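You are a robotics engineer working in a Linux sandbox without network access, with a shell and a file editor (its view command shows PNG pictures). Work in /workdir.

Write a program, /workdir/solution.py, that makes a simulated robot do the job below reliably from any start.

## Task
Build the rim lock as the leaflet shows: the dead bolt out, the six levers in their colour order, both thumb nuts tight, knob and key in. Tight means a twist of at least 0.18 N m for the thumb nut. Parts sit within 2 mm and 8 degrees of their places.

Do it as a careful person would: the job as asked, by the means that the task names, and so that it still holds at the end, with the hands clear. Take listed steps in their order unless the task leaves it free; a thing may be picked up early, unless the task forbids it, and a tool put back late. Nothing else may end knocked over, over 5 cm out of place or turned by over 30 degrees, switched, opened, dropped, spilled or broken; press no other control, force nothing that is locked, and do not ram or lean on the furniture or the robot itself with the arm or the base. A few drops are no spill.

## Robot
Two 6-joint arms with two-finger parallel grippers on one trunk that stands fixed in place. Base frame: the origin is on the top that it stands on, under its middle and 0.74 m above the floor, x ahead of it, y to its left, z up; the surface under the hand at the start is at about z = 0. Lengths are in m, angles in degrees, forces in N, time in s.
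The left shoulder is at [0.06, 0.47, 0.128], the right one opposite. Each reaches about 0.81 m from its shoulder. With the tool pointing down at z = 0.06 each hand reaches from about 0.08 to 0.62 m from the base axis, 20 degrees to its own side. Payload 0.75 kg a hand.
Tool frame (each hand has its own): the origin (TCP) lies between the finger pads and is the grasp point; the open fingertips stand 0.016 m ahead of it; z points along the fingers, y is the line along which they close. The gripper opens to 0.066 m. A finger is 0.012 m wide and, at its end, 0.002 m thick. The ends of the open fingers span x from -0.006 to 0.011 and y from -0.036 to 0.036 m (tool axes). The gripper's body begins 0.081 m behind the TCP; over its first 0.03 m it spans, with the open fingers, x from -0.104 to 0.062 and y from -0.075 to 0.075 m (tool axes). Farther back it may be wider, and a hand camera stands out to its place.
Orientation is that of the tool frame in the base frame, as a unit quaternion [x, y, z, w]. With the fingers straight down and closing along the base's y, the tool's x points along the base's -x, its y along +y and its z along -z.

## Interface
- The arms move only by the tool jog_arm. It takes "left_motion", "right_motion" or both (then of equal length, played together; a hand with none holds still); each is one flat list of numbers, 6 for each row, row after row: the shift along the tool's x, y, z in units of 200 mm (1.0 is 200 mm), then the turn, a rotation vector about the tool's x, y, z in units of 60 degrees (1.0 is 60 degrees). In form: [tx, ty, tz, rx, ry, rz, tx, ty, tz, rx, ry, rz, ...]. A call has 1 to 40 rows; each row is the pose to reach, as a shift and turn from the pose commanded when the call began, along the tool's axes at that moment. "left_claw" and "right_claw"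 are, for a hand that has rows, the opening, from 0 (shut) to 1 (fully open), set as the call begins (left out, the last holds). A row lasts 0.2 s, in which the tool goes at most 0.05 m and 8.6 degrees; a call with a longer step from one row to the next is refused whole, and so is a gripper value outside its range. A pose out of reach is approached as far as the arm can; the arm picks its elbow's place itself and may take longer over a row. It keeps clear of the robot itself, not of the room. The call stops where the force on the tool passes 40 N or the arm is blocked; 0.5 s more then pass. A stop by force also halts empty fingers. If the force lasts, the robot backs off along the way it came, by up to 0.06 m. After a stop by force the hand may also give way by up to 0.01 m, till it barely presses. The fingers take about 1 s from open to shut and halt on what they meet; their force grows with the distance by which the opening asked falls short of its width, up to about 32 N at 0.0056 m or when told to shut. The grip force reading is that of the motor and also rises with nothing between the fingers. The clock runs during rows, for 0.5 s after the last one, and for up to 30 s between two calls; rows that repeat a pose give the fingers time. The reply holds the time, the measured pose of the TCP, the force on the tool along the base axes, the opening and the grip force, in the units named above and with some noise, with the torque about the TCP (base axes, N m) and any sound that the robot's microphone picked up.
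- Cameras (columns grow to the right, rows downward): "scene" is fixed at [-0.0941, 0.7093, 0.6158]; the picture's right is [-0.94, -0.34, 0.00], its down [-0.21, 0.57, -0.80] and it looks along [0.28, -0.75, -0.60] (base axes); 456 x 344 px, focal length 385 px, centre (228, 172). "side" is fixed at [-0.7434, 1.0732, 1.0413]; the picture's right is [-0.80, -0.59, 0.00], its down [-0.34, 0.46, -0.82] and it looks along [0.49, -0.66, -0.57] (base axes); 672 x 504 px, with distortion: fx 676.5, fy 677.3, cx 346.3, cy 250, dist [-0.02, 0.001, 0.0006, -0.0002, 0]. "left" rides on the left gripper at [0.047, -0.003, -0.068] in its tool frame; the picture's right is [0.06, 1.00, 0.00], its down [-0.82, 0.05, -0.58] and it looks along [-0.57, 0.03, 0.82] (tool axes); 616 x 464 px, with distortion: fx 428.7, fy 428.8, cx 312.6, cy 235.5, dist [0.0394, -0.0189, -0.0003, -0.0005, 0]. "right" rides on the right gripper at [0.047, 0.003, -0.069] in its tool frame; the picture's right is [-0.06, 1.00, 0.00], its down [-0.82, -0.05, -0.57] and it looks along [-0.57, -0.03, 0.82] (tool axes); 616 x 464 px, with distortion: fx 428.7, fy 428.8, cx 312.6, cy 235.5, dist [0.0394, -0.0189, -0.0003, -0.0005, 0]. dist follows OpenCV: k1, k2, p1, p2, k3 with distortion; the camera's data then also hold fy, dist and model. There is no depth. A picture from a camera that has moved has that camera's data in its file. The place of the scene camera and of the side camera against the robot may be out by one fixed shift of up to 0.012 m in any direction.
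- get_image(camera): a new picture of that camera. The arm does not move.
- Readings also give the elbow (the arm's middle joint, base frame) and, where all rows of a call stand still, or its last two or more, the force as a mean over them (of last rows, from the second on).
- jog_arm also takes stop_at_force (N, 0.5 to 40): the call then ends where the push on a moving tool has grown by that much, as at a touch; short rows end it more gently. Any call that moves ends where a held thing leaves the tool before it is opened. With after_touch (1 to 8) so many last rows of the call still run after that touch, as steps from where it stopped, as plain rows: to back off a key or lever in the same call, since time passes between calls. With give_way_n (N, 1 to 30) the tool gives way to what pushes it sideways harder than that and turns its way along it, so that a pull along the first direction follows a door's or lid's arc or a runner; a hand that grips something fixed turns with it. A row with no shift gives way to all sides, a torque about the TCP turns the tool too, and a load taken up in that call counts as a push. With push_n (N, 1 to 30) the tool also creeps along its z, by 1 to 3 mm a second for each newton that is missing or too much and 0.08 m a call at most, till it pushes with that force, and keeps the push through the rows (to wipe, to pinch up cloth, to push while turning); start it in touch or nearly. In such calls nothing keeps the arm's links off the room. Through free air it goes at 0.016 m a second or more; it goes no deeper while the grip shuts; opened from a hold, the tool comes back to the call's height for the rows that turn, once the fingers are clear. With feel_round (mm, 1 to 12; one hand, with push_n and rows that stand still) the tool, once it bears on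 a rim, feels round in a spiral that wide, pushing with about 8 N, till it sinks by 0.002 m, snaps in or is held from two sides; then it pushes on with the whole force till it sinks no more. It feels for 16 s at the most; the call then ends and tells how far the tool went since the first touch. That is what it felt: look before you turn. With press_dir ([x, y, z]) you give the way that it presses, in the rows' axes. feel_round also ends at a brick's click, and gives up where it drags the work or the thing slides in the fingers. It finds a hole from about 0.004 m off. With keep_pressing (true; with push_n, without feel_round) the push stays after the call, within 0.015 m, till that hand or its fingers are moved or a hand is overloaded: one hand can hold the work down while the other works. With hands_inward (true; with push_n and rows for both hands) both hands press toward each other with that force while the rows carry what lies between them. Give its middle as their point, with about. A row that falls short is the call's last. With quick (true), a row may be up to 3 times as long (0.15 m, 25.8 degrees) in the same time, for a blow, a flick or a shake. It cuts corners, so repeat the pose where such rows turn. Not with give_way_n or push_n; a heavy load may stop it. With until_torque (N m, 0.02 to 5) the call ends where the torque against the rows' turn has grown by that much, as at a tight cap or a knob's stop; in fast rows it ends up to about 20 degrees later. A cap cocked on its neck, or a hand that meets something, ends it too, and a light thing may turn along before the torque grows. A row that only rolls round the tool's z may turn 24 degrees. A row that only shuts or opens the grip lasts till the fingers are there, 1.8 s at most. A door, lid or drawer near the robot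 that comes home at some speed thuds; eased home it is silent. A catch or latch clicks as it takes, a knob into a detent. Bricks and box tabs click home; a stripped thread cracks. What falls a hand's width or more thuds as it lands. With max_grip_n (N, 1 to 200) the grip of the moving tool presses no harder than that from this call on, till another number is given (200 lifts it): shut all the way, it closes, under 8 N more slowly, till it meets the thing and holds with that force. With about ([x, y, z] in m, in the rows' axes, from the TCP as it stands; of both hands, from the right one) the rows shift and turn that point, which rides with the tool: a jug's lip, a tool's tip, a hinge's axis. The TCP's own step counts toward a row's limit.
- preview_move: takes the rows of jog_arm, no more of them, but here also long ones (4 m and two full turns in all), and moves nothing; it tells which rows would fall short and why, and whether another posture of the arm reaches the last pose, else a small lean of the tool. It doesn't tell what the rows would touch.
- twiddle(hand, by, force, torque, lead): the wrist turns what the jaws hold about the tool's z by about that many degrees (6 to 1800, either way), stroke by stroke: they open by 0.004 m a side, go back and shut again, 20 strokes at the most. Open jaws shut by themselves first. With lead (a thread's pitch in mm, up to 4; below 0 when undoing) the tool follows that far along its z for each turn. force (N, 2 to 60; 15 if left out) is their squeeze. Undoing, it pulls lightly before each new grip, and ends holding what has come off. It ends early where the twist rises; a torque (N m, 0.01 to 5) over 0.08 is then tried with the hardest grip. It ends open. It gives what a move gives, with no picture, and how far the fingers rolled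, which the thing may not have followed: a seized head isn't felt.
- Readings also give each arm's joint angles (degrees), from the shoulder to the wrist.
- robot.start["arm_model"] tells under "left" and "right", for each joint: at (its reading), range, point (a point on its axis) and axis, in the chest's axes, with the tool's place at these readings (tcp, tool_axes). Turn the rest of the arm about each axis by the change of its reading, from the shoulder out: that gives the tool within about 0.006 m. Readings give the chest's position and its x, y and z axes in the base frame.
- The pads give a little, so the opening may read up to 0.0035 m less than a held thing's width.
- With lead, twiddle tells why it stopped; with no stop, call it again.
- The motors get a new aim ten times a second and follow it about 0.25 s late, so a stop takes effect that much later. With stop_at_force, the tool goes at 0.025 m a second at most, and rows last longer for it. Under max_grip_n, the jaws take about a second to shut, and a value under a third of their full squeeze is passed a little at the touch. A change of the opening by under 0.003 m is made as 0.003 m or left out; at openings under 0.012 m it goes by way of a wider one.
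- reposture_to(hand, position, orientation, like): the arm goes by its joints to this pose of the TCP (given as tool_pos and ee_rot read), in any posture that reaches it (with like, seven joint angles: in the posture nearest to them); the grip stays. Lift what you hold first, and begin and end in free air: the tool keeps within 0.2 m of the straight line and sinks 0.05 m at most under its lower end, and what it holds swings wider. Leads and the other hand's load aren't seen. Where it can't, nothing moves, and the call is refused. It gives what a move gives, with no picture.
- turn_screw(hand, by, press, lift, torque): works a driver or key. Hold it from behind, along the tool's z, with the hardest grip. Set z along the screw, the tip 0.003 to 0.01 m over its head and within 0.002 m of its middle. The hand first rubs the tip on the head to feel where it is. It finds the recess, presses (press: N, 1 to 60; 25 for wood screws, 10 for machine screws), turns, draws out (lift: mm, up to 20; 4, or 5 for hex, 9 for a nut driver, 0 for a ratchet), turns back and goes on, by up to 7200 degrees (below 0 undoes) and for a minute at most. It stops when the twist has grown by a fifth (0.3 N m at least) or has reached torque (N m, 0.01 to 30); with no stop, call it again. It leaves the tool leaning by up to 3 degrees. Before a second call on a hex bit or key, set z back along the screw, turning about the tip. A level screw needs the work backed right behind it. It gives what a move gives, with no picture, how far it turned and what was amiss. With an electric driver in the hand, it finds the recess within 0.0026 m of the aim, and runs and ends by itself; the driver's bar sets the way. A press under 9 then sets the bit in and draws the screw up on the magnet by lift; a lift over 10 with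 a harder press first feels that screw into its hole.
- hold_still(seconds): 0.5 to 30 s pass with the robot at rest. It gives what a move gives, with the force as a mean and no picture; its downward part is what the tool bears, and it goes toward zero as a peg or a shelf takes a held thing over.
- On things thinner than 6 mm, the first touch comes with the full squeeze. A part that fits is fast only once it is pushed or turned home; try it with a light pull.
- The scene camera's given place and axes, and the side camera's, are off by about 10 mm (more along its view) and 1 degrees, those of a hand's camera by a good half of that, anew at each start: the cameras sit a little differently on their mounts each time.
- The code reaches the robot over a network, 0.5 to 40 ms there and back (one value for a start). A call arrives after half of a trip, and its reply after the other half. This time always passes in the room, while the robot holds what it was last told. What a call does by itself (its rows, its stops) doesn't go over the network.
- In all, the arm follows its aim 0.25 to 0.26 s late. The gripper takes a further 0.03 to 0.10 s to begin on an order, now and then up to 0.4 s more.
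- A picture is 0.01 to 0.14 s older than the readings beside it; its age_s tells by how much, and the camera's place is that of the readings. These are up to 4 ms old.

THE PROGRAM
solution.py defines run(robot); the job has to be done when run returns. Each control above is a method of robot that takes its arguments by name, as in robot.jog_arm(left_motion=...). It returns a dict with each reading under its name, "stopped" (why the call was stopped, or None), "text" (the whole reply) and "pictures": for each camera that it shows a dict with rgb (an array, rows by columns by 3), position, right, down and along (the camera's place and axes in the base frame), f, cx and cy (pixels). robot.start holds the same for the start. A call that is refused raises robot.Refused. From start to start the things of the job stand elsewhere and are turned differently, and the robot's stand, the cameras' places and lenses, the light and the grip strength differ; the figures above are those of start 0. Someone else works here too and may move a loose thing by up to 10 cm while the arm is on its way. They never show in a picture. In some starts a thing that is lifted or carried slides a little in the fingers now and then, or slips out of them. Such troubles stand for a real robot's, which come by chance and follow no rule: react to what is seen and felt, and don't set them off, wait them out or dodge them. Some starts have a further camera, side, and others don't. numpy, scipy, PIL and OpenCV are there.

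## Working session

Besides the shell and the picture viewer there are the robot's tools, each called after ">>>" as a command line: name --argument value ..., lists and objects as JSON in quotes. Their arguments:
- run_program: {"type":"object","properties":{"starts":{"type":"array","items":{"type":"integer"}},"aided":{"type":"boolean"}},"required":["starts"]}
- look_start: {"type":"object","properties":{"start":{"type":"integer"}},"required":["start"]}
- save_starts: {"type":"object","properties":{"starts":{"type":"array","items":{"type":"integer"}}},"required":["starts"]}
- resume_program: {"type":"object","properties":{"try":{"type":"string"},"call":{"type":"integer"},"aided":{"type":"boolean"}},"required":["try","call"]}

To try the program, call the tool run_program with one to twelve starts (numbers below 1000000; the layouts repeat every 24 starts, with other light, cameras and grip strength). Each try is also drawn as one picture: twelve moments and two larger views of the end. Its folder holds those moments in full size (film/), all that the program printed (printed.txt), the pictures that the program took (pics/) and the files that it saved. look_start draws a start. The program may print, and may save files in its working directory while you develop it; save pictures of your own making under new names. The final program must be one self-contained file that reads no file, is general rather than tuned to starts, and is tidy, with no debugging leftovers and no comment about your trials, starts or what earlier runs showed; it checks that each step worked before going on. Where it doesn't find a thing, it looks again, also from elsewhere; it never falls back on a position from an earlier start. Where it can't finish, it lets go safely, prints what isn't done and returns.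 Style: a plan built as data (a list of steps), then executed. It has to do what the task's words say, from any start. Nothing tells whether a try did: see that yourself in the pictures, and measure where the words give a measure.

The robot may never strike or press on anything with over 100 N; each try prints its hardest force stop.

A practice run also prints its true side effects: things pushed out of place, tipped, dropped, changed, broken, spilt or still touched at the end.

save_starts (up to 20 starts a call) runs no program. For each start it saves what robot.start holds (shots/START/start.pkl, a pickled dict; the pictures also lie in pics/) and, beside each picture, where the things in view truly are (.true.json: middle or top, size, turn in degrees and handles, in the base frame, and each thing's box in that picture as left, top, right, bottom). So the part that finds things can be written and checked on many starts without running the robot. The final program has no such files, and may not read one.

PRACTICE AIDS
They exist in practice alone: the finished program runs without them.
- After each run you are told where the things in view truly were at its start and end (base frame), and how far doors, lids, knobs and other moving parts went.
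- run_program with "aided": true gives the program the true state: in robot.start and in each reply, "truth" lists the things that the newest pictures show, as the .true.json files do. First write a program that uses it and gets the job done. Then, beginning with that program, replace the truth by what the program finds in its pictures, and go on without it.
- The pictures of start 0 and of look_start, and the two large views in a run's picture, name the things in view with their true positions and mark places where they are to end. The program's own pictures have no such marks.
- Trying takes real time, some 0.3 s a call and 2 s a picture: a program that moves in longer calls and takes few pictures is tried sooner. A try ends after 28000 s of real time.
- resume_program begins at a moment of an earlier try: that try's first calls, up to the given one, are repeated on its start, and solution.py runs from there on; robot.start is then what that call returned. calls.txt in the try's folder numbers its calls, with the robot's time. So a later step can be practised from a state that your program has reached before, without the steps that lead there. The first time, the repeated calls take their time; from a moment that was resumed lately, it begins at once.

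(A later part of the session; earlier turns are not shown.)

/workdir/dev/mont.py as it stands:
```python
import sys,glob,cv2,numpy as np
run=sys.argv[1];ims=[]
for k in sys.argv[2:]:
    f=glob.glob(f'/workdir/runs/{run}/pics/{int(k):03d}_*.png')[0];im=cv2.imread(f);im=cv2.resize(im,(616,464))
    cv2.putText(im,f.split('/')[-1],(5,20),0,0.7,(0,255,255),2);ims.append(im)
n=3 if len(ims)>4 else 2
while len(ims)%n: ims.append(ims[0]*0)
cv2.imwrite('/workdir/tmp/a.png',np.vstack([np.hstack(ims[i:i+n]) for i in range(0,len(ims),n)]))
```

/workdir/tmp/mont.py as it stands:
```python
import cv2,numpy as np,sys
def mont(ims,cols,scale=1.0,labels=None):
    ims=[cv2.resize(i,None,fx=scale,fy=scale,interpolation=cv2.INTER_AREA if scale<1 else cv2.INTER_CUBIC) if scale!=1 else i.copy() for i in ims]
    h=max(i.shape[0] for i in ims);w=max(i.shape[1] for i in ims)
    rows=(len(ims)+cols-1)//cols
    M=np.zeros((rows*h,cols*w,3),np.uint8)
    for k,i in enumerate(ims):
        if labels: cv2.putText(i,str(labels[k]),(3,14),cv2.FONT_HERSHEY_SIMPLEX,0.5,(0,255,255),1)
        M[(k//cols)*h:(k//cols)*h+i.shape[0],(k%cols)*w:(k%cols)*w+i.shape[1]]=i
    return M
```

View /workdir/tmp/a.png

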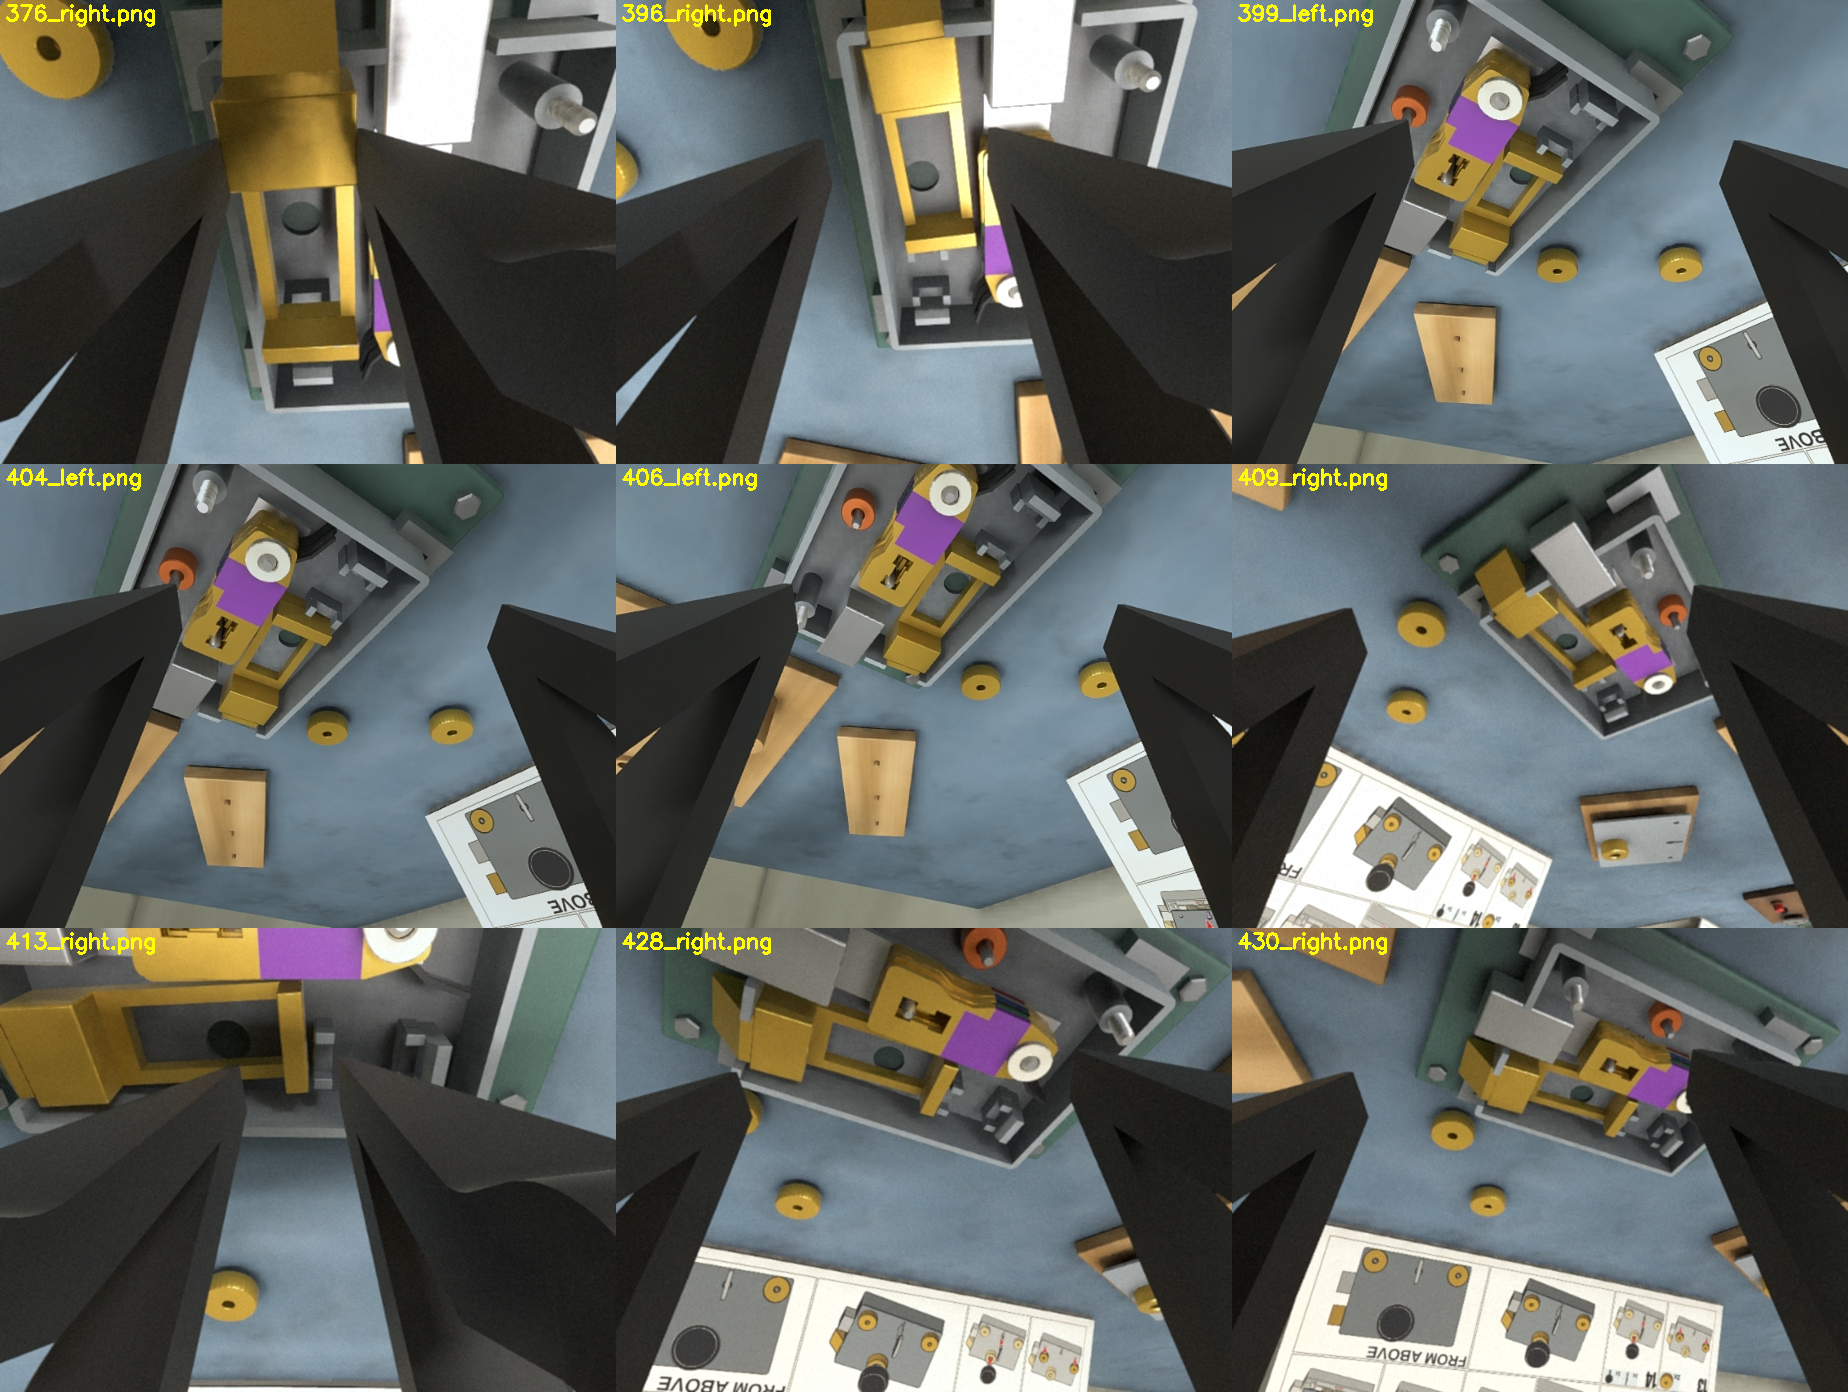

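```bash
cd /workdir && python3 dev/mont.py 040_start2004 433 437 465 495 526 576 599 630 642; cat src/70_bench.py | sed -n '1,420p'
```

```text
# ---------------------------------------------------------------- the bench

SURVEY = [((170, 20), 90, -12, 310), ((170, 0), 0, 5, 290), ((170, 0), 190, 0, 300), ((340, 130), 150, -10, 320),
          ((370, 380), 120, -20, 330), ((260, 330), 160, -20, 330), ((220, 230), 80, -15, 320),
          ((40, 150), 30, -20, 330), ((70, 290), -20, -22, 330)]  # left hand: aim, azimuth, pitch, distance
CASE_VIEWS = [(90, 10, 220), (150, 0, 230), (130, -25, 200), (60, -20, 190), (30, -10, 230), (-30, 0, 250)]
TABLE_GRID = [(x, y * (-1) ** k, 0) for k, x in enumerate((10, 150, 290, 420)) for y in range(-450, 451, 150)]
HOMES = {"dead bolt": at(-35.1, -56, 8), "latch": at(-34.2, 0, 8), "key": at(-5.2, 62, 0),
         "packing washer": at(61.8, 62, 8), "latch spring": at(71, -56, 4.5)}
AT_HOME = spread(1.5, 1.5, 0.5, 0.4, 0.4, 2)
CASE_STOREYS = 12, 24, 37  # heights at which a stray part may lie in or on the case
Match = collections.namedtuple("Match", "kind place cov merit evidence witnesses")


def level(place, height):
    return at(*place[:2, 3], height) @ rz(heading(place))


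def covers(thing, point):
    """Whether a point is over a level thing."""
    return np.all(np.abs(apply(inv(thing.place), point)[:2]) < thing.shape.hull[:, :2].max(axis=0))


class Bench:
    """Finds out where things are, and keeps the arms calibrated against those that are fixed."""

    def __init__(self, rig, names):
        self.rig, self.sightings, self.grey, self.duds = rig, [], {}, []
        table = kinds()
        self.parts = [Part(name, table[name]) for name in names]
        self.case, self.easel = Thing("case", jig_shape().add(case_shape())), Thing("leaflet", leaflet_shape())
        self.jig, self.case.seat = Thing("jig", jig_shape()), np.eye(4)
        self.boards = [Thing("parts board", parts_board_shape()), Thing("lever board", board_shape(218.7, 178.9)),
                       Thing("cover block", board_shape(150, 110)), Thing("peg strip", strip_shape())]
        self.holders = [Thing("holders", shape) for shape in holder_shapes()]
        rig.things += [self.case, self.jig, self.easel, *self.boards, *self.parts, *self.holders]

    def named(self, name):
        return [thing for thing in (self.case, *self.parts) if thing.name.endswith(name)]

    def lock(self):
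        """The case and what has been fitted to it."""
        return [thing for thing in self.rig.things if thing.seat is not None]

    def survey(self):
        rig = self.rig
        for arm in rig.arms:
            rig.find_camera(arm, View(rig.robot.start["pictures"][arm.side], arm))
            arm.take_aim()
        views = self.find_fixtures()
        rig.cruise = CRUISE + 25
        for arm in rig.arms[::-1]:
            side = np.sign(SHOULDER[arm.side][1])
            for azimuth, pitch, distance in CASE_VIEWS:
                view = rig.look(self.case.place[:3, 3] - [0, 0, 12], distance, [arm], [azimuth * side], [pitch])
                if view:
                    self.sight(view, self.case, self.case.shape, spread(3, 3, 3, 1, 1, 1))
                    views.append(view)
        self.jig.place, self.case.shape = self.case.place, case_shape()
        for holder, board in zip(self.holders, self.boards):
            holder.place = board.place
        self.house(views)
        self.search([part for part in self.parts if part.place is None], views)
        rig.cruise = CRUISE

    def sweep_room(self, shift=(0, 0)):
        views = []
        for arm in self.rig.arms:
            side = np.sign(SHOULDER[arm.side][1])
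            views += [self.rig.look((x + shift[0], y * side + shift[1], 0), distance, [arm], [azimuth * side], [pitch])
                      for (x, y), azimuth, pitch, distance in SURVEY]
        return [view for view in views if view]

    def find_fixtures(self):
        """Looks round, from other places if need be, for the case and the boards; returns the views."""
        for shift in ((0, 0), (35, -40), (-25, 40)):
            views = self.sweep_room(shift)
            for view in views:
                self.rig.find_camera(view.arm, view)
            try:
                self.find_case(views)
                self.find_boards(views)
                return views
            except Snag as snag:
                print(f"survey: {snag}")
                self.sightings, self.grey = [], {}
                for thing in (self.case, *self.boards):
                    thing.place = None
                for arm in self.rig.arms:
                    arm.offsets = np.zeros(15)
        raise Lost("the case and the boards were not found")

    def take_in(self, view, thing, fit, weight=1.0):
        in_hand = view.arm.camera @ fit.place
        self.sightings.append((view.arm, view.q, thing, in_hand, weight * with_slack(fit.info, in_hand)))
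        calibrate(self.rig.arms, list({sighting[2]: 0 for sighting in self.sightings}), self.sightings)

    def sight(self, view, thing, shape, cov, weight=1.0):
        blockers = view.blockers(self.rig.standing(thing, *self.parts))
        if view.shows(shape, thing.place, blockers) > 0.3:
            fit = view.locate(shape, thing.place, cov, blockers)
            if fit.score > 0.45:
                self.take_in(view, thing, fit, weight)

    def find_case(self, views):
        shape = self.case.shape
        for view in views:
            if view.arm in self.grey:
                self.sight(view, self.case, shape, spread(8, 8, 8, 3, 3, 3))
                continue
            middle = view.ground(view.centre - [0, 70], CASE_HEIGHT)
            fit = view.hunt(shape, [at(*middle) @ spin for spin in spins(6)], 100, 2.5, spread(10, 10, 10, 4, 4, 4),
                            self.rig.standing(self.case))
            if fit.score > 0.45 and view.share(shape, fit) > 0.5:
                self.grey[view.arm] = view.tint(apply(view.camera @ fit.place @ at(0, 0, FLOOR),
                                                      np.c_[rectangle(-40, 40, -25, 25), np.zeros(4)]))
                if self.case.place is None:
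                    self.case.place = level(view.camera @ fit.place, CASE_HEIGHT)
                self.take_in(view, self.case, fit)
        if len(self.grey) < 2:
            raise Snag("the case was not seen by both hands")

    def find_board(self, chart, views, board, homes):
        """Finds a board by its outline, and tells which way round it lies by the parts that it carries."""
        load, places = Shape(), []
        for part, home in homes:
            load.add(part.shape, home)
        laden = Shape().add(board.shape).add(load)
        for _, place in chart.sweep(board.shape, [at(*chart.centre) @ spin for spin in spins(3)], 400, keep=1):
            if len(places) < 4 and all(np.linalg.norm((place - other)[:2, 3]) > 15 for other in places):
                places += [place, place @ rz(180)]

        def merit(place):
            near = [(view, view.blockers(self.rig.standing(*self.parts))) for view in views]
            fits = [view.fit(laden, inv(view.camera) @ place, spread(3, 3, 2, .5, .5, 2), blockers, 9)
                    for view, blockers in near if view.shows(board.shape, place, blockers) > 0.3]
            return sum(fit.score * fit.count for fit in fits) / (1 + sum(fit.count for fit in fits))
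        place = max(places, key=merit)
        if merit(place) < 0.3:
            raise Snag(f"the {board.name} was not found")
        board.place = place
        for view in views:
            # a board's edges are blunt, and say less than the parts on it
            self.sight(view, board, board.shape, spread(3, 3, 1, .3, .3, 1.5), weight=0.01)
            if homes:
                self.sight(view, board, load, spread(3, 3, 2, .5, .5, 1.5), weight=0.5)

    def find_boards(self, views):
        """The boards, and the leaflet, which faces the case."""
        chart = Chart(views, (180, 0, BOARD_HEIGHT), 520, 3, self.rig.standing(), bold=3)
        for board, homes in self.homes(self.named("lever")):
            self.find_board(chart, views, board, homes)
        behind = level(self.case.place @ at(0, 250, 0), 0)
        chart = Chart(views, behind[:3, 3], 400, 3, self.rig.standing(), bold=3)
        self.easel.place = chart.sweep(leaflet_shape(10), [behind @ rz(a) for a in np.arange(-30, 30, 1.5)], 160)[0][1]

    def homes(self, levers):
        return zip(self.boards, [[(self.named(name)[0], home) for name, home in HOMES.items()],
                                 list(zip(levers, LEVER_HOMES)), [(self.named("cover")[0], at(0, 0, 10))], []])

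    def house(self, views):
        """Puts down the parts that have a home as lying there; each is looked at again before it is taken."""
        for board, homes in self.homes(self.by_colour(views, self.named("lever"))):
            for part, home in homes:
                part.place, part.cov, part.sure = board.place @ home, AT_HOME, True

    def tint(self, views, kind, place):
        """The colour of a part's patch against that of the case, in each view that shows it."""
        patch = apply(place, kind.patch)
        return [view.tint(patch) - self.grey[view.arm] for view in views
                if view.clear(apply(inv(view.camera), patch), view.blockers([])).mean() > 0.7]

    def by_colour(self, views, levers):
        """The levers in the order of their homes."""
        tints = np.array([np.mean(self.tint(views, levers[0].kind, self.boards[1].place @ home) or [np.zeros(3)], axis=0)
                          for home in LEVER_HOMES])
        return min(itertools.permutations(levers),
                   key=lambda order: np.sum((tints - [lever.kind.tint for lever in order]) ** 2))

    def likeness(self, views, kind, place):
        """How well the colour at a place fits a kind, from 0 to 1."""
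        misses = [(tint - kind.tint) / (0.15, 0.3, 0.9) for tint in self.tint(views, kind, place)]
        return max([1 / (1 + 0.1 * (miss @ miss) ** 2) for miss in misses], default=0.5)

    def support(self, point):
        """The height of the table or the board under a point."""
        return BOARD_HEIGHT * any(covers(board, point) for board in self.boards)

    def bed(self, part):
        """Lets a part that seems to float or to be sunk a little rest on what is under it, level if it nearly is."""
        place, middle = part.place, at(*part.kind.middle)
        hull = apply(place, part.shape.hull)
        floor = self.support(hull.mean(axis=0))
        floor = min(0, floor, 1.7 * floor, key=lambda height: abs(hull[:, 2].min() - height))
        if abs(hull[:, 2].min() - floor) < 3.5:
            if min(lean(place), 180 - lean(place)) < min(7, 250 / part.kind.size):
                place = at(*(place @ middle)[:3, 3]) @ rz(heading(place)) @ rx(180 * (lean(place) > 90)) @ inv(middle)
                part.cov = carry(middle) @ spread(1, 1, 0.5, 0.3, 0.3, 2) @ carry(middle).T
            place = raised(place, floor - apply(place, part.shape.hull)[:, 2].min())
        if part.kind.round:
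            spin = rz(np.degrees(np.arctan2(place[2, 1], place[2, 0])))
            place, part.cov = place @ spin, carry(inv(spin)) @ part.cov @ carry(inv(spin)).T
        part.place = place

    def guesses(self, view, pixel, kind, rest, known):
        """The best fits of a kind that lies in a given way at a spot in a view, for each height that it may lie at."""
        turns = [turned @ at(*-kind.middle) for turned in rest.turns(kind.size)]
        heights = [-apply(turned, kind.shape.hull)[:, 2].min() for turned in turns]
        floors = [1.2 * self.support(view.ground(pixel, heights[0] + BOARD_HEIGHT))]
        floors += [z for z in CASE_STOREYS if covers(self.jig, view.ground(pixel, heights[0] + z))]
        for floor in floors:
            places = [at(*view.ground(pixel, floor + height)) @ turned for turned, height in zip(turns, heights)]
            distance = np.linalg.norm(apply(places[0], kind.middle) - view.camera[:3, 3])
            yield view.hunt(kind.shape, places, 6 + 0.45 * kind.size, max(1.3 * distance / view.focal[0], kind.size / 70),
                            spread(3, 3, 3, 6, 6, 6), known, tries=2)

    def afloat(self, kind, place, known):
        """How far a part at this place would be from resting on anything, or inside the robot's stand."""
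        hull = apply(place, kind.shape.hull)
        low = hull[hull[:, 2].argmin()]
        gaps = [abs(low[2] - height) for height in (0, self.support(low), self.support(hull.mean(axis=0)))]
        if low[2] > self.support(low) + 3:
            gaps += [max(0, thing.shape.gap(kind.shape, inv(thing.place) @ place)) for thing in known]
        return max(min(gaps), -known[0].shape.gap(kind.shape, place) - 2)

    def confirm(self, views, kind, place, rest, known):
        """The best match for a guess or for a turn that looks much like it."""
        return max((self.refine(views, kind, place @ spin, rest, known) for spin in (np.eye(4), *kind.lookalikes)),
                   key=lambda match: match.merit)

    def refine(self, views, kind, place, rest, known):
        """Refines a guess in all views that show it."""
        axes = carry(at(*kind.middle)) @ carry(pose(inv(place), (0, 0, 0)))
        cov = axes @ spread(5, 5, 5, *[10 if rest.leaning else 3] * 2, 10) @ axes.T
        sights = [(view, view.blockers(known)) for view in views]
        sights = [(view, blockers) for view, blockers in sights if view.shows(kind.shape, place, blockers) > 0.5]
        for _ in range(2):
            rows, cov = [(0.2, 0.3, 0)], cov + spread(1, 1, 1, 1, 1, 3)
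            for view, blockers in sights:
                *belief, fit = view.observe(kind.shape, place, cov + spread(.4, .4, .4, .2, .2, .2), blockers)
                nearness = (330 / np.linalg.norm(fit.place[:3, 3])) ** 3
                rows.append((nearness, fit.score * fit.distinct, fit.evidence * fit.distinct))
                if fit.score > 0.35:
                    place, cov = belief
        weights, scores, evidence = np.array(rows).T
        likely = self.likeness(views, kind, place) / (1 + (self.afloat(kind, place, known) / (12 if rest.leaning else 8)) ** 2)
        witnesses = np.sum(scores[1:] > 0.9 * kind.plain)
        merit = likely * (weights @ scores) / weights.sum() * (1 if witnesses > 1 else 0.85)
        return Match(kind, place, cov, merit, likely * (weights @ evidence) * (0.8 if rest.leaning else 1), witnesses)

    def identify(self, views, view, pixel, kind, known):
        """The best match for a kind at a spot in one of the views, or None; it leans only if nothing else fits well."""
        found = []
        for leans in (False, True):
            for rest in (rest for rest in kind.rests if rest.leaning == leans):
                for fit in self.guesses(view, pixel, kind, rest, known):
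                    likeness = self.likeness([view], kind, view.camera @ fit.place) * fit.distinct
                    found.append((fit.evidence * likeness, fit.score * likeness, view.camera @ fit.place, rest))
            if not 0.15 < max(merit for _, merit, _, _ in found) < 0.75:
                break
        found = sorted([guess for guess in found if guess[1] > 0.2], key=lambda guess: -guess[0])
        views = sorted(views, key=lambda other: other is not view)
        matches = [self.confirm(views, kind, place, rest, known)
                   for evidence, _, place, rest in found[:6] if evidence > 0.6 * found[0][0]]
        return max(matches, key=lambda match: match.evidence, default=None)

    def search(self, parts, views, hint=None):
        """Finds these parts among the spots that nothing known explains; those that are not found lose their places."""
        known = self.rig.standing(*parts)
        matches = [self.confirm(views, part.kind, part.place, Rest(), known) for part in parts if part.place is not None]
        supports = self.boards + self.holders + ([] if hint is None else [self.jig] + self.lock())
        spots = [(*spot, view) for view in views for spot in view.spots(known, supports)]
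        if hint is not None:
            spots = [(strength / (60 + away), pixel, view) for strength, pixel, view in spots
                     if (away := np.linalg.norm(view.ground(pixel, hint[2]) - hint)) < 180]
            spots += [(np.inf, view.project(apply(inv(view.camera), hint)), view) for view in views]
        goes = 24 if hint is None else 12
        for strength, pixel, view in sorted(spots, key=lambda spot: -spot[0]):
            lead = 0.1 if strength < np.inf else 0.25
            sure = [part for part, match in self.assign(parts, matches).items() if match.merit > part.kind.plain + lead]
            if goes and view.clear(apply(inv(view.camera), view.ground(pixel[None])), view.blockers(sure, 8)[1:])[0]:
                kinds_left, goes = {part.kind: 0 for part in parts if part not in sure}, goes - 1
                matches += filter(None, [self.identify(views, view, pixel, kind, known + sure) for kind in kinds_left])
        return self.assign(parts, matches)

    def assign(self, parts, matches):
        """Gives the parts the best matches that overlap neither each other nor a part of the same kind."""
        placed = {}
        for part in parts:
            part.place = None
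        for match in sorted(matches, key=lambda match: -match.merit):
            wanted = [part for part in parts if part.kind is match.kind and part.place is None]
            rivals = [part for part in self.parts if part in placed or part.kind is match.kind and part.place is not None]
            free = all(part.shape.gap(match.kind.shape, inv(part.place) @ match.place) > -3 for part in rivals)
            point = apply(match.place, match.kind.middle)
            dud = any(kind is match.kind and np.linalg.norm(point - spot) < 12 for kind, spot in self.duds)
            near = np.all(np.abs(point[:2] - (150, 0)) < (400, 540))
            if match.merit > 0.12 + match.kind.plain / 3 and wanted and free and near and not dud:
                wanted[0].place, wanted[0].cov, placed[wanted[0]] = match.place, match.cov, match
        return placed

    def inspect(self, part):
        """Looks at a part from close by and from several sides; tells whether it is there."""
        point, views = apply(part.place, part.kind.middle), []
        for witnesses in (2, 2, 2, 1):
            views += filter(None, [self.rig.look(point, 130 + part.kind.size, unlike=views)])
            match = len(views) > 1 and self.search([part], views, point).get(part)
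            note("inspect", part.name, len(views), match and match.merit, match and to_step(part.place), match and match.witnesses)
            if match:
                aimed, point = point, apply(part.place, part.kind.middle)
                if match.merit > part.kind.plain and match.witnesses >= witnesses and np.linalg.norm(point - aimed) < 50:
                    self.bed(part)
                    return True
        part.place = None
        return False

    def ever_wider(self, hints):
        """Views of the likely points, then of the room, then of all the table; each lot with its point."""
        for hint in hints:
            views = []
            for _ in range(3):
                views += filter(None, [self.rig.look(hint, 250, unlike=views)])
            yield views, hint
        yield self.sweep_room((20, 20)), None
        yield list(filter(None, [self.rig.look(point, 250) for point in TABLE_GRID])), None

    def find(self, part):
        """Finds a part where it was last seen, else round about there, else on the case, else anywhere."""
        hints, self.duds = [] if part.place is None else [apply(part.place, part.kind.middle)], []
        if hints and self.inspect(part):
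            return
        for views, hint in self.ever_wider(hints + [self.case.place[:3, 3] - (0, 0, 10)]):
            for _ in range(3):
                self.search([other for other in self.parts if other.place is None], views, hint)
                if part.place is None:
                    break
                point = apply(part.place, part.kind.middle)
                if self.inspect(part):
                    return
                self.duds.append((part.kind, point))
        raise Lost(f"the {part.name} was not found")
```

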